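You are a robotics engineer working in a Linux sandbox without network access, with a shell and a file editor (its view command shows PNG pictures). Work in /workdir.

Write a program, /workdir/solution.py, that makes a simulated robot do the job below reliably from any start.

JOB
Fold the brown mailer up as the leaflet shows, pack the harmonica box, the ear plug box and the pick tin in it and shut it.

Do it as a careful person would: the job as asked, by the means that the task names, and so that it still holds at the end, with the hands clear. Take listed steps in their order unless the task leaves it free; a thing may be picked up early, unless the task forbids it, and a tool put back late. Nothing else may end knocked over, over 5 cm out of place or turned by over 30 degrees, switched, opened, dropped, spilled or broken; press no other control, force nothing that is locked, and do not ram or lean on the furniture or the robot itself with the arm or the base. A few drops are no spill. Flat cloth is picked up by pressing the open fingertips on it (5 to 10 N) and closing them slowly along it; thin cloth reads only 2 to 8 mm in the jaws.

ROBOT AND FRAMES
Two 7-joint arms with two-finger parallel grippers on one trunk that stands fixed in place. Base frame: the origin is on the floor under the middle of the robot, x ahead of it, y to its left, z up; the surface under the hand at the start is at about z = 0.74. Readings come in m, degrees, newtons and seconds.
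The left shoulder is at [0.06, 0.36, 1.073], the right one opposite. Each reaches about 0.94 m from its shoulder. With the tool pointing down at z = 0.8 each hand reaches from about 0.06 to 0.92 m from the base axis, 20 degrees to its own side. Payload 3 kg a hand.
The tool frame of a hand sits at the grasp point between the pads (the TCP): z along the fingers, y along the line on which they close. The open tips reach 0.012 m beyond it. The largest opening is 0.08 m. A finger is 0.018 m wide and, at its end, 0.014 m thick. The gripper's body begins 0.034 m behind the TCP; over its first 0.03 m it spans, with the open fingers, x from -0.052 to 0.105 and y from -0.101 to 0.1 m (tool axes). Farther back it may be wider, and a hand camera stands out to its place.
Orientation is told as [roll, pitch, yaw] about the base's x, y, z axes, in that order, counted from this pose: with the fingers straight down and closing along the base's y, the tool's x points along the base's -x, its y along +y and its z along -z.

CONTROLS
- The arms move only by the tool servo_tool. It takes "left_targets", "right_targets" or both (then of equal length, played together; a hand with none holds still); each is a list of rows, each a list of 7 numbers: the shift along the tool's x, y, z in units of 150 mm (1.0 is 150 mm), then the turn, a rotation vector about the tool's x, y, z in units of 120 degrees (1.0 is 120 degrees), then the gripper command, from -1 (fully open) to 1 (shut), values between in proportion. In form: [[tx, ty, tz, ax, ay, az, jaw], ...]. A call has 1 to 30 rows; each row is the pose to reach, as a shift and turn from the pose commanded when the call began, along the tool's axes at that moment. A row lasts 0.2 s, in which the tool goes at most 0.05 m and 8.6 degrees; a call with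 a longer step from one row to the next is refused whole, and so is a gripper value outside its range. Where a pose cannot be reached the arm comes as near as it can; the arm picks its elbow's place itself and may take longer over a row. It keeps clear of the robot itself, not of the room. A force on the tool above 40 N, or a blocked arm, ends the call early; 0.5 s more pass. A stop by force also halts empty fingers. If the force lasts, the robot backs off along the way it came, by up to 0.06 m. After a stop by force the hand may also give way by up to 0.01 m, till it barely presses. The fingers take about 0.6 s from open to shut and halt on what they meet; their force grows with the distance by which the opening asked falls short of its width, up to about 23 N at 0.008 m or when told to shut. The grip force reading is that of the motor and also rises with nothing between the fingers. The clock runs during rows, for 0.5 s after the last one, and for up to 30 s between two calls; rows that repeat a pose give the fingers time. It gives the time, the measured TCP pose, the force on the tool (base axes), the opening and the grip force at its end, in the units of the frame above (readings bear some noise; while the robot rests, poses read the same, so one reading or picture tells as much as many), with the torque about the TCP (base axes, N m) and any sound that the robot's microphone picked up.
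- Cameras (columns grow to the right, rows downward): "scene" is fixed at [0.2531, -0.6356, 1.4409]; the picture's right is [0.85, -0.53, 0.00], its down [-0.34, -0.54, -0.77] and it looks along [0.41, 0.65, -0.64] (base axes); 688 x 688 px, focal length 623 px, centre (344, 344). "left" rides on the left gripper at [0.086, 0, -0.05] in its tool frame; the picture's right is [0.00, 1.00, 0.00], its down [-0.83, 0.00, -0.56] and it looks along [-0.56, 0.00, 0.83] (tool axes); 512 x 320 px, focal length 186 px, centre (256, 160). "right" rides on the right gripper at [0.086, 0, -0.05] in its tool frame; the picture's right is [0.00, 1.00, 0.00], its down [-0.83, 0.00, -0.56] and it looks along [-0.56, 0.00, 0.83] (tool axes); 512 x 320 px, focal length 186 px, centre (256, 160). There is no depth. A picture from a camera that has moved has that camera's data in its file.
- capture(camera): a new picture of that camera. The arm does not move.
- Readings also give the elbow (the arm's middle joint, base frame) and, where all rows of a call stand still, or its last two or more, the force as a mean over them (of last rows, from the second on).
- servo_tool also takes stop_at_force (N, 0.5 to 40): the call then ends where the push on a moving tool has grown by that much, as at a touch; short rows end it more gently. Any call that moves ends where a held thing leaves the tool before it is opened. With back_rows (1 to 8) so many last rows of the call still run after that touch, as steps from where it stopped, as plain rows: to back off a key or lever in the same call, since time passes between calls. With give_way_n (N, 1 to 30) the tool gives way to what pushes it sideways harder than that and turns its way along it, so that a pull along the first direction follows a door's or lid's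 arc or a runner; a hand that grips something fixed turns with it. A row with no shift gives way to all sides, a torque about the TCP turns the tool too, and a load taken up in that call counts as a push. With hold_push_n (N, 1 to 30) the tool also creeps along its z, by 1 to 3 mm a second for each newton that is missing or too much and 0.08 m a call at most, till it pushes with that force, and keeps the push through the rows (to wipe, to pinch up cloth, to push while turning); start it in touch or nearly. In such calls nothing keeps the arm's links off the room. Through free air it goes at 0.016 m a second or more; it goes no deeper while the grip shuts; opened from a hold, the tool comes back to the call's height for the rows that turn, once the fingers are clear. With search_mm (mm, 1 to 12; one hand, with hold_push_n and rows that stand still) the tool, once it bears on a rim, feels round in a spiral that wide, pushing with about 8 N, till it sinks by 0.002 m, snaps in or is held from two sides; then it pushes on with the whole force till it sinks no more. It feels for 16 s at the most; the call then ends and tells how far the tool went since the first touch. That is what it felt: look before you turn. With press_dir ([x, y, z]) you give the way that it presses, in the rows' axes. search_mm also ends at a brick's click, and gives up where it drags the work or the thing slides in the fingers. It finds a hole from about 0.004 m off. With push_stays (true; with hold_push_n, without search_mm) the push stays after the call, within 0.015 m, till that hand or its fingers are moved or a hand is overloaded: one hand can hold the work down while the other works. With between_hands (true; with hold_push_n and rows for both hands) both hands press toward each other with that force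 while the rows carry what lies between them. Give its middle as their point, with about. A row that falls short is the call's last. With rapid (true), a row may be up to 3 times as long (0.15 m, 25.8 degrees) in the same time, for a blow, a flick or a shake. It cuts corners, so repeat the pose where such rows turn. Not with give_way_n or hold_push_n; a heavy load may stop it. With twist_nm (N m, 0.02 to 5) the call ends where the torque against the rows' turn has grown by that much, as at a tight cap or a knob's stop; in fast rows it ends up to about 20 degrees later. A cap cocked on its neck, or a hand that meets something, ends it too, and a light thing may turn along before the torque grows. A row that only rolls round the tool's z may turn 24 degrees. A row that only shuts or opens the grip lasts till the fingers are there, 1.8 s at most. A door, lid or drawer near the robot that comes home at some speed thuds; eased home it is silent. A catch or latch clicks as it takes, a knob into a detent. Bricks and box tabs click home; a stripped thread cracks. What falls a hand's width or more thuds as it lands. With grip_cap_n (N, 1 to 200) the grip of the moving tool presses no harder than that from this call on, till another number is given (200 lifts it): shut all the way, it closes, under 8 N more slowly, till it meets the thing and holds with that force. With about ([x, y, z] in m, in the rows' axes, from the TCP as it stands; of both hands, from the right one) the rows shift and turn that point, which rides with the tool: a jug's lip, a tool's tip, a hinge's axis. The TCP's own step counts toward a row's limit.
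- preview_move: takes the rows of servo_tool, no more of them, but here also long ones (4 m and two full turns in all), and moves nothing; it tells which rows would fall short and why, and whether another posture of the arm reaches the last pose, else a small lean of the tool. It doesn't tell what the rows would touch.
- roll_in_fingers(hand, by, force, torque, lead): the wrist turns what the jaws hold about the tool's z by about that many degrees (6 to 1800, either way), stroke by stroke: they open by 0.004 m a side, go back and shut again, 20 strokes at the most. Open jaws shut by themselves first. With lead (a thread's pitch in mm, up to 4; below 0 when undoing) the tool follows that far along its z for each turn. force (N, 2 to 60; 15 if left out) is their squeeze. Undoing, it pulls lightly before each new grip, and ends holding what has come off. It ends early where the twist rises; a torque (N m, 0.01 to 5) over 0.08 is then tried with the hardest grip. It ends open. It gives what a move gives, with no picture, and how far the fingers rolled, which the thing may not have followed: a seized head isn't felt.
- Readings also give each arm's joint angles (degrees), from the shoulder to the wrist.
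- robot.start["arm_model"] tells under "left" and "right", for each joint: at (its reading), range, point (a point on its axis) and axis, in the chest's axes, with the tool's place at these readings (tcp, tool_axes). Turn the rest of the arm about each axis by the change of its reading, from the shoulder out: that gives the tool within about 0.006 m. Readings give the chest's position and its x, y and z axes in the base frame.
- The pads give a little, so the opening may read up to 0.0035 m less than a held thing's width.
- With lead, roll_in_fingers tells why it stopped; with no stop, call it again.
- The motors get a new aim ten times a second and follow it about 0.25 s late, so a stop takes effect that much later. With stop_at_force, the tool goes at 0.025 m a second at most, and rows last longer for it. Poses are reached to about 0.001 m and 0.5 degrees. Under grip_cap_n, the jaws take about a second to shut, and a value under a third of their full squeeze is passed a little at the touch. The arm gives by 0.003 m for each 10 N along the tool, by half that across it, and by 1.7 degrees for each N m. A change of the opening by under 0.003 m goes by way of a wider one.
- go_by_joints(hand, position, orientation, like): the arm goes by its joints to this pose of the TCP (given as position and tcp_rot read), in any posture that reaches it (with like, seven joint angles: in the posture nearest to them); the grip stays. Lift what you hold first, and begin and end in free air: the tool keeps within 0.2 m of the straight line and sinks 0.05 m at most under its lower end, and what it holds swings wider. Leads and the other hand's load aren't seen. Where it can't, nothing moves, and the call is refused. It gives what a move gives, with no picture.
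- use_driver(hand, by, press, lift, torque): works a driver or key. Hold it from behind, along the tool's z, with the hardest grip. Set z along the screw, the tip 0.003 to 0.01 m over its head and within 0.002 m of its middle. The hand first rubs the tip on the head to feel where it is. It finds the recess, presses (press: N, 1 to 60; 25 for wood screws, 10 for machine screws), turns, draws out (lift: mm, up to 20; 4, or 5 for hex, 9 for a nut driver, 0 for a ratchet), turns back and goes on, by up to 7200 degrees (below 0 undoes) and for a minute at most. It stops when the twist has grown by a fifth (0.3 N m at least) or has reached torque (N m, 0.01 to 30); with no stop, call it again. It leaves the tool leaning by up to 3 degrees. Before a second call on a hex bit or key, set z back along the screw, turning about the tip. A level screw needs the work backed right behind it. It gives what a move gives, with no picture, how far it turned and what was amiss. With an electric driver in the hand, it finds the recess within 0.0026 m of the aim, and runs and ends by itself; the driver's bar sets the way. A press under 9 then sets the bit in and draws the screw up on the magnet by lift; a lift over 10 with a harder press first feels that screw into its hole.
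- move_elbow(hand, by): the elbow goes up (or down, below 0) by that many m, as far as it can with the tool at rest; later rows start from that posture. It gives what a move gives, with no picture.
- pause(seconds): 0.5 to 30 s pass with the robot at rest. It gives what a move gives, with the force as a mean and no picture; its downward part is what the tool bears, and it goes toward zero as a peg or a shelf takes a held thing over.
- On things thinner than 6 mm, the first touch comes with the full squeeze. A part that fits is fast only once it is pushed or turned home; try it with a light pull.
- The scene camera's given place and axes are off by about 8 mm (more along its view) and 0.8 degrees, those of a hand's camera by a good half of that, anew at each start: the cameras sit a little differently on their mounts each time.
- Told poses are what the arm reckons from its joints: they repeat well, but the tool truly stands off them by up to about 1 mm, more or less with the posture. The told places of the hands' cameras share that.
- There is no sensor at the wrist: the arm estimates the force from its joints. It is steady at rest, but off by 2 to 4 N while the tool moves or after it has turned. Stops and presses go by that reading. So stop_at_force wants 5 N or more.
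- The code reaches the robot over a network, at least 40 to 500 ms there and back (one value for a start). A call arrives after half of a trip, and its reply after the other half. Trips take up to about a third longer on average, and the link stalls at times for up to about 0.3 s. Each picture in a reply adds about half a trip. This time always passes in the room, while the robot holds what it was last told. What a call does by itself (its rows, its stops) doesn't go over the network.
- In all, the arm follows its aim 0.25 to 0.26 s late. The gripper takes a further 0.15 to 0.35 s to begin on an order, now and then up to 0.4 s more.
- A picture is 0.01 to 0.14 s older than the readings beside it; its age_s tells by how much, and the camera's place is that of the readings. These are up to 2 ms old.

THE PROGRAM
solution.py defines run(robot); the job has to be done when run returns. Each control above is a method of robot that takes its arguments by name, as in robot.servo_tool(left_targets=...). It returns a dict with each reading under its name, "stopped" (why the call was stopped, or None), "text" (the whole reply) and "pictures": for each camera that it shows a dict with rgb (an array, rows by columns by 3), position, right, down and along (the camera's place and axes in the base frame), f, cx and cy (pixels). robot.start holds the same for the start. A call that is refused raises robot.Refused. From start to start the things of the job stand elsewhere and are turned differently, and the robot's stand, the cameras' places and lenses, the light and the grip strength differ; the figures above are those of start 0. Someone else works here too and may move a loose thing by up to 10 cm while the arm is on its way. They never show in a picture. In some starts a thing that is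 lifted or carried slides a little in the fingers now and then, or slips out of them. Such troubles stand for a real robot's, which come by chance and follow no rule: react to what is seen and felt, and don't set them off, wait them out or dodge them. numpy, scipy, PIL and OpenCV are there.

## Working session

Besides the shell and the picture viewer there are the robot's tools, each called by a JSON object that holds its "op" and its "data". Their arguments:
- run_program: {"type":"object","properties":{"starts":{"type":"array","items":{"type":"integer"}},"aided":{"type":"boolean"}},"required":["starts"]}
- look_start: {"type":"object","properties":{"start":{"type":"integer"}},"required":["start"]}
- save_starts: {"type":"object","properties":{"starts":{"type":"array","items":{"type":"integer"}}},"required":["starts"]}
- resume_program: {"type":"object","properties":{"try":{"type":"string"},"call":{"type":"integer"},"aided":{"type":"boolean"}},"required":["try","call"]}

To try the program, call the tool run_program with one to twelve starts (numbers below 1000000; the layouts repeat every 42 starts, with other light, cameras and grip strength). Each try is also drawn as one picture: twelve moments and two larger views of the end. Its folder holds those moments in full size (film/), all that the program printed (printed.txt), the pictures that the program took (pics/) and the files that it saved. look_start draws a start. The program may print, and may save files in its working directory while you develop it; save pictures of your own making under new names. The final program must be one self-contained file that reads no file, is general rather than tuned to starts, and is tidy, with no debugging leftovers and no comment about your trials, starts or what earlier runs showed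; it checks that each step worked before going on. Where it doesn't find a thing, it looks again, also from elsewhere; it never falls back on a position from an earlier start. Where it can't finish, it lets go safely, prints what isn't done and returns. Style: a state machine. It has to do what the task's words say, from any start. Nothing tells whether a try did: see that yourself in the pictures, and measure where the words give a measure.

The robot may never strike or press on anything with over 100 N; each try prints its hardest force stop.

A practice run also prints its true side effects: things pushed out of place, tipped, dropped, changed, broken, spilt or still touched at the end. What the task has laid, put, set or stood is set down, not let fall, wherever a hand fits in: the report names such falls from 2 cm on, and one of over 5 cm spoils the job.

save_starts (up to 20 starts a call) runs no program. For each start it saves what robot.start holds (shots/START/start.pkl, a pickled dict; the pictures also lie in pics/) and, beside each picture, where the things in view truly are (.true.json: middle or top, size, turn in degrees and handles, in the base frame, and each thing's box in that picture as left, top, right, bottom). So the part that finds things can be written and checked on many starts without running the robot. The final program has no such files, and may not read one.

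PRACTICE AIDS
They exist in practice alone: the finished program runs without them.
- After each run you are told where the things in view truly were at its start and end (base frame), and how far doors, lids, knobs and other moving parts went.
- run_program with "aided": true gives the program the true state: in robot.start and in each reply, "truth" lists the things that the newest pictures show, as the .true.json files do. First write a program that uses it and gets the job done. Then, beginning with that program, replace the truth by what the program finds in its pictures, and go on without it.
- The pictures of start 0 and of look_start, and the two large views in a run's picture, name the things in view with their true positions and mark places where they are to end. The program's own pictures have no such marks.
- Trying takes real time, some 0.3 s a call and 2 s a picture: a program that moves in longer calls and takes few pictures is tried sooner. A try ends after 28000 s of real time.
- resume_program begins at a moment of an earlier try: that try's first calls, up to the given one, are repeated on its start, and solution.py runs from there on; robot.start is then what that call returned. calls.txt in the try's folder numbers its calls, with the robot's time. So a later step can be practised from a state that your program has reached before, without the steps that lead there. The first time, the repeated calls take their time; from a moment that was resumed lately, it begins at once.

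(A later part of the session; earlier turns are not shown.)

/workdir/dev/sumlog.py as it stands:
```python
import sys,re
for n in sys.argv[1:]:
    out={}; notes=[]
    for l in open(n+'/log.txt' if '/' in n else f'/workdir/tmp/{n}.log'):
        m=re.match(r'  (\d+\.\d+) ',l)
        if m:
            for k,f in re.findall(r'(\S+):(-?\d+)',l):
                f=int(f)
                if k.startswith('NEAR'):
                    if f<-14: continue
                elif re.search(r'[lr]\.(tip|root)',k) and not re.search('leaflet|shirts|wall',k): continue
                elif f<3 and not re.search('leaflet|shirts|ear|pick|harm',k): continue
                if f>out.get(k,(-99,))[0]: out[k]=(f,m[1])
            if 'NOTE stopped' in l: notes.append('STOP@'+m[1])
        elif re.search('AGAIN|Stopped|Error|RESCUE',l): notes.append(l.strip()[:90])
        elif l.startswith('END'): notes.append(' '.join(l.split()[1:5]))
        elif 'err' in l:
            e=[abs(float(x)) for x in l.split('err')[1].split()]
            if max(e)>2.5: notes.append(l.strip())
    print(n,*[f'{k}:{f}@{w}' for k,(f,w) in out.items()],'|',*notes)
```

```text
truly, at the end (base frame, m): brown mailer front wall middle [0.554, 0.154, 0.778], turned to 89.5 degrees (shut 90.0, open 0.0); brown mailer lid middle [0.558, 0.203, 0.812], turned to 91.8 degrees (shut 90.0, open 0.0); brown mailer tuck flap middle [0.554, 0.157, 0.777], turned to 87.9 degrees (shut 90.0, open 0.0); brown mailer left wall top middle [0.474, 0.211, 0.815], turned to 82.0 degrees (shut 90.0, open 0.0); brown mailer back wall middle [0.563, 0.251, 0.778], turned to 90.9 degrees (shut 90.0, open 0.0); brown mailer right wall top middle [0.643, 0.195, 0.815], turned to 85.8 degrees (shut 90.0, open 0.0); brown mailer left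 lid wing middle [0.485, 0.213, 0.786], turned to 95.7 degrees (shut 90.0, open 0.0); brown mailer right inner wall middle [0.639, 0.196, 0.779], turned to 93.6 degrees (shut 90.0, open 0.0); brown mailer left inner wall middle [0.477, 0.21, 0.78], turned to 97.3 degrees (shut 90.0, open 0.0); brown mailer right outer wall middle [0.647, 0.195, 0.778], turned to 89.6 degrees (shut 90.0, open 0.0); brown mailer left outer wall middle [0.47, 0.211, 0.778], turned to 89.7 degrees (shut 90.0, open 0.0); folded blue baby shirt middle [0.645, -0.295, 0.77], turned -89.0 degrees; folded grey baby shirt middle [0.653, -0.292, 0.75], turned -91.0 degrees; mailer leaflet middle [0.899, -0.225, 0.873], turned -90.0 degrees
truly, parts that move: brown mailer left back ear turns from 90 (shut) to 0 (open) degrees: 0 at the start, -40.3 to 142.4 on the way, 89.4 at the end; brown mailer left lid wing turns from 90 (shut) to 0 (open) degrees: 0 at the start, -1.5 to 161.6 on the way, 95.7 at the end; brown mailer back wall turns from 90 (shut) to 0 (open) degrees: -0 at the start, -0 to 151.5 on the way, 90.9 at the end; brown mailer left outer wall turns from 90 (shut) to 0 (open) degrees: -0 at the start, -3.2 to 90.3 on the way, 89.7 at the end; brown mailer lid turns from 90 (shut) to 0 (open) degrees: -0 at the start, -114 to 91.9 on the way, 91.8 at the end; brown mailer left wall top turns from 90 (shut) to 0 (open) degrees: 0 at the start, -3.8 to 98.1 on the way, 82 at the end; brown mailer right inner wall turns from 90 (shut) to 0 (open) degrees: 0 at the start, -2.5 to 100.1 on the way, 93.6 at the end; brown mailer left inner wall turns from 90 (shut) to 0 (open) degrees: 0 at the start, -3.7 to 111.1 on the way, 97.3 at the end
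The mailer is folded, packed and shut.

start 106: the program ran to its end; ended at 692 s after 298 calls; force stops 0; side effects: none; picture: runs/057_start106/film.png
truly, at the start (base frame, m): brown mailer middle [0.574, 0.204, 0.741], turned -90.0 degrees; harmonica box middle [0.663, -0.144, 0.751], turned 8.0 degrees; brown mailer inside top [0.578, 0.204, 0.743], turned -90.0 degrees; ear plug box middle [0.507, -0.151, 0.749], turned 92.0 degrees; pick tin middle [0.694, 0.009, 0.748], turned -120.0 degrees; brown mailer left wall top middle [0.574, 0.369, 0.741], turned to -0.0 degrees (shut 90.0, open 0.0); brown mailer left inner wall middle [0.574, 0.407, 0.741], turned to -0.0 degrees (shut 90.0, open 0.0); brown mailer left outer wall middle [0.574, 0.329, 0.741], turned to -0.0 degrees (shut 90.0, open 0.0); brown mailer left front ear middle [0.49, 0.31, 0.741], turned to -0.0 degrees (shut 90.0, open 0.0); brown mailer left back ear middle [0.658, 0.31, 0.741], turned to 0.0 degrees (shut 90.0, open 0.0); brown mailer front wall middle [0.489, 0.204, 0.741], turned to -0.0 degrees (shut 90.0, open 0.0); folded blue baby shirt middle [0.645, -0.295, 0.77], turned -89.0 degrees; brown mailer left lid wing middle [0.742, 0.307, 0.741], turned to 0.0 degrees (shut 90.0, open 0.0); brown mailer back wall middle [0.66, 0.204, 0.741], turned to -0.0 degrees (shut 90.0, open 0.0); folded grey baby shirt middle [0.653, -0.292, 0.75], turned -91.0 degrees; brown mailer lid middle [0.743, 0.203, 0.741], turned to -0.0 degrees (shut 90.0, open 0.0)
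truly, at the end (base frame, m): brown mailer front wall middle [0.548, 0.154, 0.778], turned to 89.5 degrees (shut 90.0, open 0.0); brown mailer lid middle [0.552, 0.203, 0.812], turned to 91.9 degrees (shut 90.0, open 0.0); brown mailer tuck flap middle [0.549, 0.157, 0.777], turned to 87.8 degrees (shut 90.0, open 0.0); brown mailer left wall top middle [0.467, 0.209, 0.815], turned to 82.0 degrees (shut 90.0, open 0.0); brown mailer back wall middle [0.555, 0.251, 0.778], turned to 90.9 degrees (shut 90.0, open 0.0); brown mailer right wall top middle [0.637, 0.197, 0.815], turned to 80.9 degrees (shut 90.0, open 0.0); brown mailer right inner wall middle [0.633, 0.197, 0.78], turned to 98.5 degrees (shut 90.0, open 0.0); brown mailer right outer wall middle [0.64, 0.196, 0.778], turned to 89.7 degrees (shut 90.0, open 0.0); brown mailer left inner wall middle [0.471, 0.209, 0.78], turned to 97.4 degrees (shut 90.0, open 0.0); brown mailer left outer wall middle [0.464, 0.209, 0.778], turned to 89.7 degrees (shut 90.0, open 0.0); mailer leaflet middle [0.885, -0.237, 0.873], turned -92.0 degrees
truly, parts that move: brown mailer left wall top turns from 90 (shut) to 0 (open) degrees: -0 at the start, -3.1 to 98.2 on the way, 82 at the end; brown mailer left inner wall turns from 90 (shut) to 0 (open) degrees: -0 at the start, -2.9 to 111.1 on the way, 97.4 at the end; brown mailer left outer wall turns from 90 (shut) to 0 (open) degrees: -0 at the start, -3.2 to 90.3 on the way, 89.7 at the end; brown mailer left front ear turns from 90 (shut) to 0 (open) degrees: -0 at the start, -0 to 148.8 on the way, 89.4 at the end; brown mailer left back ear turns from 90 (shut) to 0 (open) degrees: 0 at the start, -38 to 145.8 on the way, 89.4 at the end; brown mailer front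 wall turns from 90 (shut) to 0 (open) degrees: -0 at the start, -0 to 117.2 on the way, 89.5 at the end; brown mailer left lid wing turns from 90 (shut) to 0 (open) degrees: 0 at the start, -1.5 to 160.8 on the way, 92.7 at the end; brown mailer back wall turns from 90 (shut) to 0 (open) degrees: -0 at the start, -0 to 151 on the way, 90.9 at the end
The mailer is folded, packed and shut.

start 87: the program ran to its end; ended at 751 s after 297 calls; force stops 0; side effects: none; picture: runs/057_start87/film.png
truly, at the start (base frame, m): brown mailer middle [0.577, 0.256, 0.741], turned -110.0 degrees; harmonica box middle [0.564, -0.05, 0.751], turned -1.0 degrees; brown mailer inside top [0.581, 0.254, 0.743], turned -110.0 degrees; ear plug box middle [0.449, -0.05, 0.749], turned -106.0 degrees; pick tin middle [0.671, -0.008, 0.748], turned 79.0 degrees; brown mailer left front ear middle [0.535, 0.384, 0.741], turned to -0.0 degrees (shut 90.0, open 0.0); brown mailer front wall middle [0.497, 0.285, 0.741], turned to -0.0 degrees (shut 90.0, open 0.0); brown mailer left outer wall middle [0.62, 0.373, 0.741], turned to -0.0 degrees (shut 90.0, open 0.0); brown mailer left wall top middle [0.634, 0.41, 0.741], turned to 0.0 degrees (shut 90.0, open 0.0); mailer leaflet middle [0.844, -0.136, 0.873], turned -90.0 degrees; folded blue baby shirt middle [0.595, -0.195, 0.77], turned -89.0 degrees; brown mailer right front ear middle [0.462, 0.184, 0.741], turned to -0.0 degrees (shut 90.0, open 0.0); brown mailer left inner wall middle [0.648, 0.447, 0.741], turned to 0.0 degrees (shut 90.0, open 0.0); folded grey baby shirt middle [0.603, -0.192, 0.75], turned -91.0 degrees; brown mailer left back ear middle [0.693, 0.327, 0.741], turned to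 0.0 degrees (shut 90.0, open 0.0); brown mailer back wall middle [0.658, 0.226, 0.741], turned to -0.0 degrees (shut 90.0, open 0.0)
truly, at the end (base frame, m): brown mailer middle [0.511, 0.2, 0.741], turned -5.0 degrees; harmonica box middle [0.564, -0.05, 0.751], turned -1.0 degrees; brown mailer inside top [0.511, 0.204, 0.743], turned -5.0 degrees; ear plug box middle [0.492, 0.206, 0.752], turned -95.0 degrees; pick tin middle [0.61, 0.045, 0.748], turned -180.0 degrees; brown mailer right wall top middle [0.596, 0.193, 0.815], turned to 85.0 degrees (shut 90.0, open 0.0); brown mailer right inner wall middle [0.592, 0.193, 0.779], turned to 94.4 degrees (shut 90.0, open 0.0); brown mailer right outer wall middle [0.599, 0.192, 0.778], turned to 89.6 degrees (shut 90.0, open 0.0); brown mailer front wall middle [0.506, 0.15, 0.778], turned to 87.1 degrees (shut 90.0, open 0.0); brown mailer right lid wing middle [0.594, 0.287, 0.851], turned to 93.4 degrees (shut 90.0, open 0.0); brown mailer left wall top middle [0.426, 0.208, 0.815], turned to 82.2 degrees (shut 90.0, open 0.0); brown mailer back wall middle [0.515, 0.253, 0.778], turned to 84.4 degrees (shut 90.0, open 0.0); brown mailer left front ear middle [0.423, 0.179, 0.777], turned to 89.4 degrees (shut 90.0, open 0.0); brown mailer lid middle [0.52, 0.302, 0.826], turned to -69.9 degrees (shut 90.0, open 0.0); brown mailer left inner wall middle [0.43, 0.207, 0.78], turned to 97.1 degrees (shut 90.0, open 0.0); brown mailer tuck flap middle [0.524, 0.351, 0.871], turned to 69.7 degrees (shut 90.0, open 0.0)
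truly, parts that move: brown mailer left front ear turns from 90 (shut) to 0 (open) degrees: -0 at the start, -0 to 146.2 on the way, 89.4 at the end; brown mailer front wall turns from 90 (shut) to 0 (open) degrees: -0 at the start, -0 to 116.7 on the way, 87.1 at the end; brown mailer left outer wall turns from 90 (shut) to 0 (open) degrees: -0 at the start, -2.9 to 90.3 on the way, 89.6 at the end; brown mailer left wall top turns from 90 (shut) to 0 (open) degrees: 0 at the start, -3.2 to 97.6 on the way, 82.2 at the end; brown mailer right front ear turns from 90 (shut) to 0 (open) degrees: -0 at the start, -0 to 149.7 on the way, 89.4 at the end; brown mailer left inner wall turns from 90 (shut) to 0 (open) degrees: 0 at the start, -3 to 110.9 on the way, 97.1 at the end; brown mailer left back ear turns from 90 (shut) to 0 (open) degrees: 0 at the start, -46.7 to 138.7 on the way, 89.4 at the end; brown mailer back wall turns from 90 (shut) to 0 (open) degrees: -0 at the start, -0 to 153.1 on the way, 84.4 at the end
Stopped at "pack the pick tin": it did not work in 7 tries.
Not done: pack the pick tin, pack the harmonica box, bring the lid over, tuck the flap in, press the lid shut

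start 89: the program ran to its end; ended at 751 s after 332 calls; force stops 1, the hardest at 40 N; side effects: none; picture: runs/057_start89/film.png
truly, at the start (base frame, m): brown mailer middle [0.601, 0.226, 0.741], turned 20.0 degrees; harmonica box middle [0.469, 0.011, 0.751], turned 160.0 degrees; brown mailer inside top [0.6, 0.23, 0.743], turned 20.0 degrees; ear plug box middle [0.364, -0.002, 0.749], turned 67.0 degrees; pick tin middle [0.568, 0.006, 0.748], turned 112.0 degrees; folded blue baby shirt middle [0.495, -0.195, 0.77], turned -89.0 degrees; mailer leaflet middle [0.729, -0.205, 0.873], turned -92.0 degrees; folded grey baby shirt middle [0.503, -0.192, 0.75], turned -91.0 degrees; brown mailer left lid wing middle [0.446, 0.349, 0.741], turned to 0.0 degrees (shut 90.0, open 0.0); brown mailer lid middle [0.544, 0.385, 0.741], turned to -0.0 degrees (shut 90.0, open 0.0); brown mailer tuck flap middle [0.516, 0.461, 0.741], turned to -0.0 degrees (shut 90.0, open 0.0); brown mailer back wall middle [0.572, 0.307, 0.741], turned to -0.0 degrees (shut 90.0, open 0.0); brown mailer left back ear middle [0.472, 0.269, 0.741], turned to 0.0 degrees (shut 90.0, open 0.0); brown mailer right lid wing middle [0.641, 0.419, 0.741], turned to 0.0 degrees (shut 90.0, open 0.0); brown mailer left front ear middle [0.529, 0.111, 0.741], turned to -0.0 degrees (shut 90.0, open 0.0); brown mailer right back ear middle [0.673, 0.341, 0.741], turned to 0.0 degrees (shut 90.0, open 0.0)
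truly, at the end (base frame, m): brown mailer middle [0.479, 0.2, 0.741], turned -5.0 degrees; harmonica box middle [0.469, 0.011, 0.751], turned 160.0 degrees; ear plug box middle [0.46, 0.206, 0.752], turned 85.0 degrees; pick tin middle [0.51, 0.044, 0.748], turned 178.0 degrees; brown mailer right wall top middle [0.564, 0.192, 0.815], turned to 81.2 degrees (shut 90.0, open 0.0); brown mailer front wall middle [0.475, 0.149, 0.778], turned to 87.2 degrees (shut 90.0, open 0.0); brown mailer right inner wall middle [0.56, 0.192, 0.78], turned to 98.2 degrees (shut 90.0, open 0.0); brown mailer left wall top middle [0.394, 0.207, 0.815], turned to 82.1 degrees (shut 90.0, open 0.0); brown mailer right outer wall middle [0.567, 0.192, 0.778], turned to 89.6 degrees (shut 90.0, open 0.0); brown mailer right lid wing middle [0.563, 0.288, 0.851], turned to 92.2 degrees (shut 90.0, open 0.0); brown mailer left inner wall middle [0.398, 0.207, 0.78], turned to 97.3 degrees (shut 90.0, open 0.0); brown mailer left outer wall middle [0.391, 0.207, 0.778], turned to 89.6 degrees (shut 90.0, open 0.0); brown mailer back wall middle [0.484, 0.253, 0.778], turned to 83.6 degrees (shut 90.0, open 0.0); brown mailer lid middle [0.488, 0.302, 0.826], turned to -69.0 degrees (shut 90.0, open 0.0); brown mailer left lid wing middle [0.413, 0.301, 0.851], turned to 94.2 degrees (shut 90.0, open 0.0); brown mailer left back ear middle [0.397, 0.238, 0.779], turned to 89.4 degrees (shut 90.0, open 0.0)
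truly, parts that move: brown mailer left lid wing turns from 90 (shut) to 0 (open) degrees: 0 at the start, -1.5 to 163.6 on the way, 94.2 at the end; brown mailer lid turns from 90 (shut) to 0 (open) degrees: -0 at the start, -112.1 to 8.6 on the way, -69 at the end; brown mailer tuck flap turns from 90 (shut) to 0 (open) degrees: -0 at the start, -0 to 119.5 on the way, 69.5 at the end; brown mailer back wall turns from 90 (shut) to 0 (open) degrees: -0 at the start, -0.1 to 153 on the way, 83.6 at the end; brown mailer left back ear turns from 90 (shut) to 0 (open) degrees: 0 at the start, -46.2 to 139.8 on the way, 89.4 at the end; brown mailer right lid wing turns from 90 (shut) to 0 (open) degrees: 0 at the start, -1.6 to 160.7 on the way, 92.2 at the end; brown mailer left front ear turns from 90 (shut) to 0 (open) degrees: -0 at the start, -0 to 147.7 on the way, 89.4 at the end; brown mailer right back ear turns from 90 (shut) to 0 (open) degrees: 0 at the start, -46.2 to 138.3 on the way, 89.4 at the end
Stopped at "pack the pick tin": it did not work in 7 tries.
Not done: pack the pick tin, pack the harmonica box, bring the lid over, tuck the flap in, press the lid shut

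start 90: the program ran to its end; ended at 588 s after 264 calls; force stops 0; side effects: none; picture: runs/057_start90/film.png
truly, at the start (base frame, m): brown mailer middle [0.496, 0.014, 0.741], turned -73.0 degrees; harmonica box middle [0.347, -0.28, 0.751], turned 94.0 degrees; brown mailer inside top [0.5, 0.015, 0.743], turned -73.0 degrees; ear plug box middle [0.353, -0.172, 0.749], turned -97.0 degrees; pick tin middle [0.604, -0.243, 0.748], turned 113.0 degrees; brown mailer left lid wing middle [0.627, 0.162, 0.741], turned to 0.0 degrees (shut 90.0, open 0.0); brown mailer lid middle [0.658, 0.063, 0.741], turned to -0.0 degrees (shut 90.0, open 0.0); brown mailer left back ear middle [0.545, 0.14, 0.741], turned to 0.0 degrees (shut 90.0, open 0.0); brown mailer back wall middle [0.578, 0.039, 0.741], turned to -0.0 degrees (shut 90.0, open 0.0); brown mailer tuck flap middle [0.735, 0.087, 0.741], turned to -0.0 degrees (shut 90.0, open 0.0); mailer leaflet middle [0.747, -0.312, 0.873], turned -91.0 degrees; folded blue baby shirt middle [0.495, -0.395, 0.77], turned -89.0 degrees; brown mailer left outer wall middle [0.459, 0.134, 0.741], turned to -0.0 degrees (shut 90.0, open 0.0); brown mailer right lid wing middle [0.687, -0.036, 0.741], turned to 0.0 degrees (shut 90.0, open 0.0); folded grey baby shirt middle [0.503, -0.392, 0.75], turned -91.0 degrees; brown mailer left wall top middle [0.448, 0.172, 0.741], turned to 0.0 degrees (shut 90.0, open 0.0)
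truly, at the end (base frame, m): harmonica box middle [0.347, -0.28, 0.751], turned 94.0 degrees; ear plug box middle [0.461, 0.206, 0.752], turned -94.0 degrees; pick tin middle [0.604, -0.243, 0.748], turned 113.0 degrees; brown mailer tuck flap middle [0.495, 0.351, 0.873], turned to 66.6 degrees (shut 90.0, open 0.0); brown mailer right lid wing middle [0.565, 0.287, 0.853], turned to 93.9 degrees (shut 90.0, open 0.0); brown mailer lid middle [0.491, 0.302, 0.827], turned to -69.4 degrees (shut 90.0, open 0.0); brown mailer left lid wing middle [0.416, 0.299, 0.852], turned to 95.3 degrees (shut 90.0, open 0.0); brown mailer right wall top middle [0.567, 0.194, 0.815], turned to 81.2 degrees (shut 90.0, open 0.0); folded blue baby shirt middle [0.495, -0.395, 0.77], turned -89.0 degrees; brown mailer back wall middle [0.487, 0.253, 0.778], turned to 85.4 degrees (shut 90.0, open 0.0); folded grey baby shirt middle [0.503, -0.392, 0.75], turned -91.0 degrees; brown mailer right inner wall middle [0.564, 0.195, 0.78], turned to 98.2 degrees (shut 90.0, open 0.0); brown mailer right outer wall middle [0.571, 0.194, 0.778], turned to 89.6 degrees (shut 90.0, open 0.0); brown mailer left wall top middle [0.398, 0.209, 0.815], turned to 82.0 degrees (shut 90.0, open 0.0); brown mailer left inner wall middle [0.401, 0.208, 0.78], turned to 97.4 degrees (shut 90.0, open 0.0); brown mailer left outer wall middle [0.394, 0.209, 0.778], turned to 89.6 degrees (shut 90.0, open 0.0)
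truly, parts that move: brown mailer left lid wing turns from 90 (shut) to 0 (open) degrees: 0 at the start, -1.5 to 160.8 on the way, 95.3 at the end; brown mailer lid turns from 90 (shut) to 0 (open) degrees: -0 at the start, -113.4 to 5.9 on the way, -69.4 at the end; brown mailer left back ear turns from 90 (shut) to 0 (open) degrees: 0 at the start, -37.2 to 140.3 on the way, 89.4 at the end; brown mailer back wall turns from 90 (shut) to 0 (open) degrees: -0 at the start, -0 to 150.7 on the way, 85.4 at the end; brown mailer tuck flap turns from 90 (shut) to 0 (open) degrees: -0 at the start, -0 to 114.8 on the way, 66.6 at the end; brown mailer left outer wall turns from 90 (shut) to 0 (open) degrees: -0 at the start, -0 to 90.3 on the way, 89.6 at the end; brown mailer right lid wing turns from 90 (shut) to 0 (open) degrees: 0 at the start, -4.1 to 158.1 on the way, 93.9 at the end; brown mailer left wall top turns from 90 (shut) to 0 (open) degrees: 0 at the start, -5.5 to 94.1 on the way, 82 at the end
Stopped at "pack the ear plug box": the ear plug box is not to be seen.
Not done: pack the ear plug box, pack the pick tin, pack the harmonica box, bring the lid over, tuck the flap in, press the lid shut

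start 107: the program ran to its end; ended at 756 s after 299 calls; force stops 0; side effects: none; picture: runs/057_start107/film.png
truly, at the start (base frame, m): brown mailer middle [0.577, 0.064, 0.741], turned -77.0 degrees; harmonica box middle [0.671, -0.207, 0.751], turned 46.0 degrees; brown mailer inside top [0.581, 0.065, 0.743], turned -77.0 degrees; ear plug box middle [0.47, -0.232, 0.749], turned -118.0 degrees; pick tin middle [0.44, -0.137, 0.748], turned 52.0 degrees; folded blue baby shirt middle [0.595, -0.395, 0.77], turned -89.0 degrees; folded grey baby shirt middle [0.603, -0.392, 0.75], turned -91.0 degrees; brown mailer left back ear middle [0.634, 0.187, 0.741], turned to 0.0 degrees (shut 90.0, open 0.0); mailer leaflet middle [0.849, -0.325, 0.873], turned -90.0 degrees; brown mailer back wall middle [0.66, 0.083, 0.741], turned to -0.0 degrees (shut 90.0, open 0.0); brown mailer left lid wing middle [0.717, 0.203, 0.741], turned to 0.0 degrees (shut 90.0, open 0.0); brown mailer lid middle [0.742, 0.103, 0.741], turned to -0.0 degrees (shut 90.0, open 0.0); brown mailer left outer wall middle [0.548, 0.186, 0.741], turned to -0.0 degrees (shut 90.0, open 0.0); brown mailer left wall top middle [0.539, 0.224, 0.741], turned to 0.0 degrees (shut 90.0, open 0.0); brown mailer left inner wall middle [0.53, 0.262, 0.741], turned to 0.0 degrees (shut 90.0, open 0.0); brown mailer right inner wall middle [0.623, -0.135, 0.741], turned to 0.0 degrees (shut 90.0, open 0.0)
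truly, at the end (base frame, m): brown mailer front wall middle [0.506, 0.154, 0.778], turned to 89.4 degrees (shut 90.0, open 0.0); brown mailer lid middle [0.51, 0.203, 0.812], turned to 91.7 degrees (shut 90.0, open 0.0); brown mailer tuck flap middle [0.506, 0.157, 0.777], turned to 87.9 degrees (shut 90.0, open 0.0); brown mailer left wall top middle [0.425, 0.209, 0.815], turned to 81.7 degrees (shut 90.0, open 0.0); brown mailer back wall middle [0.513, 0.251, 0.778], turned to 91.0 degrees (shut 90.0, open 0.0); brown mailer right wall top middle [0.595, 0.197, 0.815], turned to 82.5 degrees (shut 90.0, open 0.0); brown mailer left lid wing middle [0.435, 0.211, 0.786], turned to 94.1 degrees (shut 90.0, open 0.0); brown mailer right inner wall middle [0.591, 0.197, 0.78], turned to 96.9 degrees (shut 90.0, open 0.0); brown mailer left inner wall middle [0.428, 0.209, 0.78], turned to 97.7 degrees (shut 90.0, open 0.0); brown mailer right outer wall middle [0.598, 0.197, 0.778], turned to 89.7 degrees (shut 90.0, open 0.0); brown mailer left outer wall middle [0.421, 0.209, 0.778], turned to 89.7 degrees (shut 90.0, open 0.0); brown mailer left front ear middle [0.423, 0.181, 0.777], turned to 89.4 degrees (shut 90.0, open 0.0)
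truly, parts that move: brown mailer left back ear turns from 90 (shut) to 0 (open) degrees: 0 at the start, -39.6 to 141.7 on the way, 89.4 at the end; brown mailer back wall turns from 90 (shut) to 0 (open) degrees: -0 at the start, -0 to 151.3 on the way, 91 at the end; brown mailer left lid wing turns from 90 (shut) to 0 (open) degrees: 0 at the start, -1.5 to 158.2 on the way, 94.1 at the end; brown mailer lid turns from 90 (shut) to 0 (open) degrees: -0 at the start, -113.4 to 91.9 on the way, 91.7 at the end; brown mailer left outer wall turns from 90 (shut) to 0 (open) degrees: -0 at the start, -3.4 to 90.3 on the way, 89.7 at the end; brown mailer left wall top turns from 90 (shut) to 0 (open) degrees: 0 at the start, -2.5 to 98.1 on the way, 81.7 at the end; brown mailer left inner wall turns from 90 (shut) to 0 (open) degrees: 0 at the start, -2.3 to 109.7 on the way, 97.7 at the end; brown mailer right inner wall turns from 90 (shut) to 0 (open) degrees: 0 at the start, -0.8 to 109.7 on the way, 96.9 at the end
The mailer is folded, packed and shut.

start 98: the program ran to its end; ended at 371 s after 150 calls; force stops 0; side effects: none; picture: runs/057_start98/film.png
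truly, at the start (base frame, m): brown mailer middle [0.538, 0.067, 0.741], turned 15.0 degrees; harmonica box middle [0.481, -0.146, 0.751], turned 87.0 degrees; brown mailer inside top [0.537, 0.071, 0.743], turned 15.0 degrees; ear plug box middle [0.358, -0.156, 0.749], turned -72.0 degrees; pick tin middle [0.587, -0.135, 0.748], turned -30.0 degrees; folded blue baby shirt middle [0.495, -0.345, 0.77], turned -89.0 degrees; brown mailer right back ear middle [0.62, 0.176, 0.741], turned to 0.0 degrees (shut 90.0, open 0.0); brown mailer back wall middle [0.516, 0.15, 0.741], turned to -0.0 degrees (shut 90.0, open 0.0); brown mailer right lid wing middle [0.595, 0.256, 0.741], turned to 0.0 degrees (shut 90.0, open 0.0); brown mailer lid middle [0.495, 0.231, 0.741], turned to -0.0 degrees (shut 90.0, open 0.0); brown mailer right outer wall middle [0.659, 0.099, 0.741], turned to -0.0 degrees (shut 90.0, open 0.0); folded grey baby shirt middle [0.503, -0.342, 0.75], turned -91.0 degrees; mailer leaflet middle [0.749, -0.264, 0.873], turned -89.0 degrees; brown mailer right wall top middle [0.698, 0.11, 0.741], turned to 0.0 degrees (shut 90.0, open 0.0); brown mailer right inner wall middle [0.735, 0.12, 0.741], turned to 0.0 degrees (shut 90.0, open 0.0); brown mailer left back ear middle [0.414, 0.121, 0.741], turned to 0.0 degrees (shut 90.0, open 0.0)
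truly, at the end (base frame, m): brown mailer middle [0.481, 0.208, 0.741], turned -90.0 degrees; harmonica box middle [0.476, -0.147, 0.751], turned 91.0 degrees; brown mailer inside top [0.485, 0.208, 0.743], turned -90.0 degrees; ear plug box middle [0.358, -0.156, 0.749], turned -72.0 degrees; pick tin middle [0.587, -0.135, 0.748], turned -30.0 degrees; brown mailer tuck flap middle [0.546, 0.208, 0.941], turned to 1.1 degrees (shut 90.0, open 0.0); brown mailer left lid wing middle [0.541, 0.311, 0.86], turned to -1.2 degrees (shut 90.0, open 0.0); brown mailer left inner wall middle [0.481, 0.319, 0.833], turned to 21.1 degrees (shut 90.0, open 0.0); brown mailer lid middle [0.541, 0.208, 0.862], turned to 0.9 degrees (shut 90.0, open 0.0); brown mailer right lid wing middle [0.541, 0.104, 0.86], turned to -1.2 degrees (shut 90.0, open 0.0); brown mailer left wall top middle [0.481, 0.341, 0.801], turned to 55.5 degrees (shut 90.0, open 0.0); brown mailer right front ear middle [0.439, 0.122, 0.782], turned to 87.9 degrees (shut 90.0, open 0.0); brown mailer left front ear middle [0.439, 0.293, 0.782], turned to 89.3 degrees (shut 90.0, open 0.0); brown mailer left back ear middle [0.512, 0.295, 0.778], turned to 83.3 degrees (shut 90.0, open 0.0); brown mailer left outer wall middle [0.481, 0.319, 0.77], turned to 50.5 degrees (shut 90.0, open 0.0); brown mailer right back ear middle [0.512, 0.12, 0.778], turned to 83.3 degrees (shut 90.0, open 0.0)
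truly, parts that move: brown mailer right back ear turns from 90 (shut) to 0 (open) degrees: 0 at the start, -43.2 to 143.3 on the way, 83.3 at the end; brown mailer back wall turns from 90 (shut) to 0 (open) degrees: -0 at the start, -0 to 152.2 on the way, 84.6 at the end; brown mailer right lid wing turns from 90 (shut) to 0 (open) degrees: 0 at the start, -1.5 to 0.4 on the way, -1.2 at the end; brown mailer lid turns from 90 (shut) to 0 (open) degrees: -0 at the start, -0.5 to 9.2 on the way, 0.9 at the end; brown mailer right outer wall turns from 90 (shut) to 0 (open) degrees: -0 at the start, -0 to 10.5 on the way, 0.2 at the end; brown mailer right wall top turns from 90 (shut) to 0 (open) degrees: 0 at the start, -0.4 to 2.7 on the way, 1 at the end; brown mailer right inner wall turns from 90 (shut) to 0 (open) degrees: 0 at the start, -0.1 to 2.3 on the way, 2.3 at the end; brown mailer left back ear turns from 90 (shut) to 0 (open) degrees: 0 at the start, -43.2 to 142.9 on the way, 83.3 at the end
Stopped at "roll in the left wall": a pose is out of reach.
Not done: roll in the left wall, roll in the right wall, fold the right wing, fold the left wing, open the lid, turn the box, pack the ear plug box, pack the pick tin, pack the harmonica box, bring the lid over, tuck the flap in, press the lid shut

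start 104: the program ran to its end; ended at 171 s after 84 calls; force stops 0; side effects: none; picture: runs/057_start104/film.png
truly, at the start (base frame, m): brown mailer middle [0.642, 0.135, 0.741], turned 50.0 degrees; harmonica box middle [0.508, -0.142, 0.751], turned -10.0 degrees; brown mailer inside top [0.638, 0.138, 0.743], turned 50.0 degrees; ear plug box middle [0.399, -0.068, 0.749], turned -60.0 degrees; pick tin middle [0.619, -0.084, 0.748], turned -3.0 degrees; mailer leaflet middle [0.787, -0.277, 0.873], turned -90.0 degrees; brown mailer lid middle [0.512, 0.244, 0.741], turned to -0.0 degrees (shut 90.0, open 0.0); brown mailer right lid wing middle [0.58, 0.323, 0.741], turned to 0.0 degrees (shut 90.0, open 0.0); brown mailer tuck flap middle [0.451, 0.296, 0.741], turned to -0.0 degrees (shut 90.0, open 0.0); brown mailer back wall middle [0.576, 0.19, 0.741], turned to -0.0 degrees (shut 90.0, open 0.0); brown mailer right back ear middle [0.646, 0.271, 0.741], turned to 0.0 degrees (shut 90.0, open 0.0); folded blue baby shirt middle [0.545, -0.345, 0.77], turned -89.0 degrees; brown mailer left lid wing middle [0.446, 0.164, 0.741], turned to 0.0 degrees (shut 90.0, open 0.0); folded grey baby shirt middle [0.553, -0.342, 0.75], turned -91.0 degrees; brown mailer left back ear middle [0.509, 0.108, 0.741], turned to 0.0 degrees (shut 90.0, open 0.0); brown mailer right outer wall middle [0.722, 0.231, 0.741], turned to -0.0 degrees (shut 90.0, open 0.0)
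truly, at the end (base frame, m): brown mailer middle [0.57, 0.196, 0.742], turned 50.0 degrees; harmonica box middle [0.508, -0.142, 0.751], turned -10.0 degrees; brown mailer inside top [0.567, 0.199, 0.743], turned 50.0 degrees; ear plug box middle [0.399, -0.068, 0.749], turned -60.0 degrees; pick tin middle [0.619, -0.084, 0.748], turned -3.0 degrees; brown mailer left lid wing middle [0.374, 0.225, 0.742], turned to 0.0 degrees (shut 90.0, open 0.0); brown mailer left back ear middle [0.437, 0.169, 0.742], turned to 0.0 degrees (shut 90.0, open 0.0); brown mailer lid middle [0.44, 0.305, 0.742], turned to 0.0 degrees (shut 90.0, open 0.0); brown mailer back wall middle [0.504, 0.251, 0.742], turned to -0.0 degrees (shut 90.0, open 0.0); brown mailer tuck flap middle [0.379, 0.357, 0.742], turned to -0.0 degrees (shut 90.0, open 0.0); brown mailer left outer wall middle [0.489, 0.1, 0.742], turned to 0.0 degrees (shut 90.0, open 0.0); brown mailer left wall top middle [0.464, 0.07, 0.742], turned to -0.0 degrees (shut 90.0, open 0.0); brown mailer left inner wall middle [0.439, 0.04, 0.742], turned to -0.0 degrees (shut 90.0, open 0.0); brown mailer right lid wing middle [0.508, 0.384, 0.742], turned to 0.1 degrees (shut 90.0, open 0.0); brown mailer right back ear middle [0.574, 0.332, 0.742], turned to 0.0 degrees (shut 90.0, open 0.0); brown mailer right front ear middle [0.703, 0.224, 0.742], turned to 0.0 degrees (shut 90.0, open 0.0)
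truly, parts that move: brown mailer lid turns from 90 (shut) to 0 (open) degrees: -0 at the start, -0 to -0 on the way, 0 at the end; brown mailer right lid wing turns from 90 (shut) to 0 (open) degrees: 0 at the start, 0 to 0.1 on the way, 0.1 at the end; brown mailer tuck flap turns from 90 (shut) to 0 (open) degrees: -0 at the start, -0 to -0 on the way, -0 at the end; brown mailer back wall turns from 90 (shut) to 0 (open) degrees: -0 at the start, -0 to -0 on the way, -0 at the end; brown mailer right back ear turns from 90 (shut) to 0 (open) degrees: 0 at the start, 0 to 0 on the way, 0 at the end; brown mailer left lid wing turns from 90 (shut) to 0 (open) degrees: 0 at the start, 0 to 0 on the way, 0 at the end; brown mailer left back ear turns from 90 (shut) to 0 (open) degrees: 0 at the start, 0 to 0 on the way, 0 at the end; brown mailer right outer wall turns from 90 (shut) to 0 (open) degrees: -0 at the start, -0 to -0 on the way, 0 at the end
Stopped at "pry up the front wall": it did not work in 6 tries.
Not done: pry up the front wall, fold the front wall, turn the blank to the robot, slide the blank into place, crease the back wall, raise the back wall, set the back wall, fold the right front ear, fold the right back ear, fold the left front ear, fold the left back ear, straighten the back wall, roll in the left wall, roll in the right wall, fold the right wing, fold the left wing, open the lid, turn the box, pack the ear plug box, pack the pick tin, pack the harmonica box, bring the lid over, tuck the flap in, press the lid shut

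start 114: the program ran to its end; ended at 392 s after 149 calls; force stops 0; side effects: none; picture: runs/057_start114/film.png
truly, at the start (base frame, m): brown mailer middle [0.476, 0.12, 0.741], turned -16.0 degrees; harmonica box middle [0.409, -0.076, 0.751], turned 178.0 degrees; brown mailer inside top [0.477, 0.124, 0.743], turned -16.0 degrees; ear plug box middle [0.368, -0.175, 0.749], turned 64.0 degrees; pick tin middle [0.564, -0.108, 0.748], turned -69.0 degrees; mailer leaflet middle [0.746, -0.263, 0.873], turned -89.0 degrees; brown mailer right back ear middle [0.602, 0.171, 0.741], turned to 0.0 degrees (shut 90.0, open 0.0); brown mailer back wall middle [0.5, 0.202, 0.741], turned to -0.0 degrees (shut 90.0, open 0.0); brown mailer right lid wing middle [0.622, 0.253, 0.741], turned to 0.0 degrees (shut 90.0, open 0.0); brown mailer lid middle [0.523, 0.283, 0.741], turned to -0.0 degrees (shut 90.0, open 0.0); brown mailer right outer wall middle [0.596, 0.086, 0.741], turned to -0.0 degrees (shut 90.0, open 0.0); brown mailer tuck flap middle [0.545, 0.36, 0.741], turned to -0.0 degrees (shut 90.0, open 0.0); brown mailer right wall top middle [0.635, 0.075, 0.741], turned to 0.0 degrees (shut 90.0, open 0.0); folded blue baby shirt middle [0.495, -0.345, 0.77], turned -89.0 degrees; brown mailer left back ear middle [0.397, 0.23, 0.741], turned to 0.0 degrees (shut 90.0, open 0.0); brown mailer left lid wing middle [0.423, 0.31, 0.741], turned to 0.0 degrees (shut 90.0, open 0.0)
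truly, at the end (base frame, m): brown mailer middle [0.482, 0.212, 0.741], turned -90.0 degrees; harmonica box middle [0.409, -0.076, 0.751], turned 178.0 degrees; brown mailer inside top [0.486, 0.212, 0.743], turned -90.0 degrees; ear plug box middle [0.368, -0.175, 0.749], turned 64.0 degrees; pick tin middle [0.564, -0.108, 0.748], turned -69.0 degrees; brown mailer tuck flap middle [0.546, 0.212, 0.942], turned to 1.4 degrees (shut 90.0, open 0.0); brown mailer left lid wing middle [0.542, 0.315, 0.86], turned to -1.3 degrees (shut 90.0, open 0.0); brown mailer left inner wall middle [0.483, 0.323, 0.832], turned to 21.4 degrees (shut 90.0, open 0.0); brown mailer lid middle [0.541, 0.212, 0.862], turned to 1.1 degrees (shut 90.0, open 0.0); brown mailer right lid wing middle [0.541, 0.108, 0.86], turned to -1.4 degrees (shut 90.0, open 0.0); brown mailer left wall top middle [0.483, 0.346, 0.801], turned to 56.6 degrees (shut 90.0, open 0.0); brown mailer right front ear middle [0.439, 0.122, 0.782], turned to 76.2 degrees (shut 90.0, open 0.0); brown mailer left front ear middle [0.44, 0.298, 0.782], turned to 88.4 degrees (shut 90.0, open 0.0); brown mailer left back ear middle [0.514, 0.299, 0.778], turned to 83.2 degrees (shut 90.0, open 0.0); brown mailer left outer wall middle [0.483, 0.324, 0.77], turned to 50.5 degrees (shut 90.0, open 0.0); brown mailer right back ear middle [0.512, 0.123, 0.778], turned to 80.5 degrees (shut 90.0, open 0.0)
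truly, parts that move: brown mailer right back ear turns from 90 (shut) to 0 (open) degrees: 0 at the start, -43.6 to 138.4 on the way, 80.5 at the end; brown mailer back wall turns from 90 (shut) to 0 (open) degrees: -0 at the start, -0 to 152.3 on the way, 85 at the end; brown mailer right lid wing turns from 90 (shut) to 0 (open) degrees: 0 at the start, -1.5 to 0.3 on the way, -1.4 at the end; brown mailer lid turns from 90 (shut) to 0 (open) degrees: -0 at the start, -0.6 to 9.1 on the way, 1.1 at the end; brown mailer right outer wall turns from 90 (shut) to 0 (open) degrees: -0 at the start, -0 to 11.2 on the way, 0.2 at the end; brown mailer tuck flap turns from 90 (shut) to 0 (open) degrees: -0 at the start, -0 to 1.6 on the way, 1.4 at the end; brown mailer right wall top turns from 90 (shut) to 0 (open) degrees: 0 at the start, -0.3 to 2.2 on the way, 0.8 at the end; brown mailer left back ear turns from 90 (shut) to 0 (open) degrees: 0 at the start, -43.6 to 143.5 on the way, 83.2 at the end
Stopped at "roll in the left wall": a pose is out of reach.
Not done: roll in the left wall, roll in the right wall, fold the right wing, fold the left wing, open the lid, turn the box, pack the ear plug box, pack the pick tin, pack the harmonica box, bring the lid over, tuck the flap in, press the lid shut

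start 85: the program ran to its end; ended at 720 s after 300 calls; force stops 0; side effects: none; picture: runs/057_start85/film.png
truly, at the start (base frame, m): brown mailer middle [0.528, 0.211, 0.741], turned -94.0 degrees; harmonica box middle [0.567, -0.143, 0.751], turned -15.0 degrees; brown mailer inside top [0.532, 0.211, 0.743], turned -94.0 degrees; ear plug box middle [0.426, -0.072, 0.749], turned 8.0 degrees; pick tin middle [0.629, 0.036, 0.748], turned 16.0 degrees; brown mailer right inner wall middle [0.514, 0.008, 0.741], turned to 0.0 degrees (shut 90.0, open 0.0); brown mailer right wall top middle [0.517, 0.046, 0.741], turned to 0.0 degrees (shut 90.0, open 0.0); folded blue baby shirt middle [0.545, -0.295, 0.77], turned -89.0 degrees; brown mailer right outer wall middle [0.519, 0.086, 0.741], turned to -0.0 degrees (shut 90.0, open 0.0); folded grey baby shirt middle [0.553, -0.292, 0.75], turned -91.0 degrees; brown mailer left front ear middle [0.451, 0.323, 0.741], turned to -0.0 degrees (shut 90.0, open 0.0); brown mailer right back ear middle [0.604, 0.099, 0.741], turned to 0.0 degrees (shut 90.0, open 0.0); brown mailer right front ear middle [0.437, 0.11, 0.741], turned to -0.0 degrees (shut 90.0, open 0.0); brown mailer front wall middle [0.443, 0.217, 0.741], turned to -0.0 degrees (shut 90.0, open 0.0); brown mailer left outer wall middle [0.536, 0.336, 0.741], turned to -0.0 degrees (shut 90.0, open 0.0); brown mailer left wall top middle [0.539, 0.375, 0.741], turned to -0.0 degrees (shut 90.0, open 0.0)
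truly, at the end (base frame, m): brown mailer lid middle [0.48, 0.213, 0.812], turned to 92.2 degrees (shut 90.0, open 0.0); brown mailer front wall middle [0.476, 0.163, 0.778], turned to 89.8 degrees (shut 90.0, open 0.0); brown mailer tuck flap middle [0.476, 0.166, 0.777], turned to 87.4 degrees (shut 90.0, open 0.0); brown mailer left wall top middle [0.395, 0.22, 0.815], turned to 81.3 degrees (shut 90.0, open 0.0); brown mailer back wall middle [0.484, 0.261, 0.778], turned to 90.6 degrees (shut 90.0, open 0.0); brown mailer right wall top middle [0.565, 0.205, 0.815], turned to 82.1 degrees (shut 90.0, open 0.0); brown mailer left inner wall middle [0.399, 0.219, 0.78], turned to 98.1 degrees (shut 90.0, open 0.0); brown mailer right inner wall middle [0.561, 0.205, 0.78], turned to 97.3 degrees (shut 90.0, open 0.0); brown mailer right outer wall middle [0.568, 0.204, 0.778], turned to 89.7 degrees (shut 90.0, open 0.0); brown mailer left outer wall middle [0.392, 0.22, 0.778], turned to 89.7 degrees (shut 90.0, open 0.0); brown mailer left front ear middle [0.393, 0.192, 0.777], turned to 89.4 degrees (shut 90.0, open 0.0); folded grey baby shirt middle [0.553, -0.292, 0.75], turned -91.0 degrees; folded blue baby shirt middle [0.545, -0.295, 0.77], turned -89.0 degrees; mailer leaflet middle [0.799, -0.225, 0.873], turned -90.0 degrees
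truly, parts that move: brown mailer right inner wall turns from 90 (shut) to 0 (open) degrees: 0 at the start, -1.1 to 110.6 on the way, 97.3 at the end; brown mailer right wall top turns from 90 (shut) to 0 (open) degrees: 0 at the start, -1.2 to 98.2 on the way, 82.1 at the end; brown mailer right outer wall turns from 90 (shut) to 0 (open) degrees: -0 at the start, -2.5 to 90.3 on the way, 89.7 at the end; brown mailer left front ear turns from 90 (shut) to 0 (open) degrees: -0 at the start, -0 to 154 on the way, 89.4 at the end; brown mailer right back ear turns from 90 (shut) to 0 (open) degrees: 0 at the start, -39.3 to 142.7 on the way, 89.4 at the end; brown mailer right front ear turns from 90 (shut) to 0 (open) degrees: -0 at the start, -0 to 149.7 on the way, 89.4 at the end; brown mailer front wall turns from 90 (shut) to 0 (open) degrees: -0 at the start, -0 to 118.2 on the way, 89.8 at the end; brown mailer left outer wall turns from 90 (shut) to 0 (open) degrees: -0 at the start, -0 to 90.3 on the way, 89.7 at the end
The mailer is folded, packed and shut.
```

```bash
cd /workdir; python3 dev/sumlog.py runs/057_* | cut -c1-900; for s in 98 114; do grep -B3 -A3 "OOR" runs/057_start$s/log.txt | cut -c1-260; done
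```

```text
runs/057_start104 | AGAIN make room at the front edge survey loc #31 q=0.52 v2 0.2s moved 1 -1 -0 err 0.9 -0.3 -180.2 loc #37 q=0.56 v2 0.2s moved 0 0 0 err 1.2 -0.3 -180.1 AGAIN pry up the front wall False loc #40 q=0.52 v2 0.2s moved 0 0 0 err 1.2 -0.3 -180.1 loc #46 q=0.56 v2 0.2s moved 0 -0 0 err 1.2 -0.4 -180.1 AGAIN pry up the front wall False loc #49 q=0.53 v2 0.2s moved 0 -0 0 err 1.3 -0.4 -180.1 loc #55 q=0.56 v2 0.2s moved -0 -0 0 err 1.3 -0.5 -180.0 AGAIN pry up the front wall False loc #58 q=0.52 v2 0.2s moved 0 0 0 err 1.3 -0.5 -180.0 loc #64 q=0.56 v2 0.2s moved 0 0 0 err 1.3 0.6 -180.0 AGAIN pry up the front wall False loc #67 q=0.53 v2 0.1s moved -0 -0 0 err 1.2 0.5 -180.0 loc #73 q=0.56 v2 0.2s moved 0 0 0 err 1.5 0.6 -179.9 AGAIN pry up the front wall False loc #76 q=0.53 v2 0.2s moved -0 -0 -0 err 1.1 0.5 -179.9 loc #82 q=0.56 v2 0.2s moved 0 0 0 err 1.2 0.5 -179.9 AGA
runs/057_start106 | loc #56 q=0.41 v2 1.0s moved -15 -7 0 err -4.3 -0.4 2.1 loc #91 q=0.53 v2 0.3s moved 2 -2 0 err 2.0 -2.9 0.4 STOP@12.3 STOP@14.11 STOP@14.13 loc #159 q=0.47 v2 0.2s moved 6 2 0 err 4.2 0.3 0.3 STOP@15.15 STOP@15.17 loc #173 q=0.46 v2 0.2s moved 1 -0 0 err 4.8 -0.1 0.4 STOP@22.7 AGAIN pack the harmonica box False FW=90 BW=91 LID=92 TF=88
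runs/057_start107 | loc #49 q=0.57 v2 0.4s moved 0 -1 -0 err -0.4 2.7 -0.0 loc #56 q=0.38 v2 1.0s moved -13 -7 -0 err -2.6 0.7 1.0 STOP@12.3 FW=89 BW=91 LID=92 TF=88
runs/057_start114 | loc #69 q=0.38 v2 0.9s moved -13 -6 -0 err -3.0 -0.2 1.6 Stopped at "roll in the left wall": a pose is out of reach. FW=67 BW=85 LID=1 TF=1
runs/057_start115 | STOP@7.2 STOP@7.3 STOP@7.4 Stopped at "raise the back wall": a hand is blocked. STOP@7.5 STOP@7.6 STOP@7.7 FW=62 BW=26 LID=0 TF=-0
runs/057_start116 | STOP@7.2 STOP@7.3 STOP@7.4 Stopped at "raise the back wall": a hand is blocked. STOP@7.5 STOP@7.6 STOP@7.7 FW=62 BW=26 LID=0 TF=-0
runs/057_start85 | loc #29 q=0.61 v2 0.2s moved 0 0 0 err -0.1 2.7 -0.2 loc #31 q=0.61 v2 0.2s moved -0 0 0 err -0.2 2.8 -0.2 loc #56 q=0.34 v2 1.0s moved -7 -7 -2 err 4.8 0.7 -1.2 STOP@10.3 STOP@14.11 AGAIN pack the ear plug box False FW=90 BW=91 LID=92 TF=87
runs/057_start87 | loc #56 q=0.37 v2 1.0s moved -14 -5 1 err -4.8 1.7 1.8 STOP@15.15 STOP@15.17 AGAIN pack the pick tin False AGAIN pack the pick tin False AGAIN pack the pick tin False AGAIN pack the pick tin False AGAIN pack the pick tin False AGAIN pack the pick tin False AGAIN pack the pick tin False Stopped at "pack the pick tin": it did not work in 7 tries. FW=87 BW=84 LID=-70 TF=70
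runs/057_start89 | AGAIN make room at the front edge survey AGAIN survey False STOP@15.16 AGAIN pack the pick tin False AGAIN pack the pick tin False AGAIN pack the pick tin False AGAIN pack the pick tin False AGAIN pack the pick tin False STOP@21.42 STOP@21.43 AGAIN pack the pick tin False AGAIN pack the pick tin False Stopped at "pack the pick tin": it did not work in 7 tries. FW=87 BW=84 LID=-69 TF=70
runs/057_start90 | AGAIN pry up the front wall False AGAIN pry up the front wall False loc #109 q=0.54 v2 0.3s moved 0 -1 -0 err -1.0 -2.6 -0.4 STOP@14.11 STOP@15.15 AGAIN fold the right wing False AGAIN pack the ear plug box False Stopped at "pack the ear plug box": the ear plug box is not to be seen. FW=87 BW=85 LID=-69 TF=67
runs/057_start93 | loc #56 q=0.36 v2 0.9s moved -15 -7 1 err -4.5 -0.2 2.1 STOP@14.12 STOP@15.15 STOP@15.16 STOP@15.18 FW=90 BW=91 LID=92 TF=88
runs/057_start98 | loc #69 q=0.36 v2 1.0s moved -17 -8 1 err -5.1 -0.6 1.6 STOP@10.3 loc #115 q=0.55 v2 0.2s moved -1 -1 0 err 0.3 -2.9 -0.3 Stopped at "roll in the left wall": a pose is out of reach. FW=68 BW=85 LID=1 TF=1
  loc #145 q=0.54 v2 0.2s moved -0 -1 -0 err -0.3 -0.5 0.2
  meas LO=84 true 84
  14.10 #146 t=354 L35 r3[-1 -1 9] LO=90 LT=97 LI=23
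  14.11 #147 t=358 L29[1 4 6] r3[-1 -1 8] LI=45 NOTE left hand OOR: row 12 (row 12: the arm would meet the other arm; short by 0.005 m and 4.0 degrees)
Stopped at "roll in the left wall": a pose is out of reach.
Not done: roll in the left wall, roll in the right wall, fold the right wing, fold the left wing, open the lid, turn the box, pack the ear plug box, pack the pick tin, pack the harmonica box, bring the lid over, tuck the flap in, press the lid shut
  14.12 #148 t=363 L38 r3[-1 -0 8]  | 480 208 0 0
  loc #144 q=0.49 v2 0.3s moved -0 -1 -0 err -0.5 -1.7 -0.6
  meas LO=85 true 86
  14.10 #145 t=377 L34[-1 1 7] r3[-1 -1 12] LO=90 LT=99 LI=22
  14.11 #146 t=380 L28 r3[-1 -3 12] LI=47 | 480 211 -1 0 NOTE left hand OOR: row 12 (row 12: the arm would meet the other arm; short by 0.005 m and 4.0 degrees)
Stopped at "roll in the left wall": a pose is out of reach.
Not done: roll in the left wall, roll in the right wall, fold the right wing, fold the left wing, open the lid, turn the box, pack the ear plug box, pack the pick tin, pack the harmonica box, bring the lid over, tuck the flap in, press the lid shut
  14.12 #147 t=385 L38 r3[-1 -2 12]  | 480 212 -1 0
```

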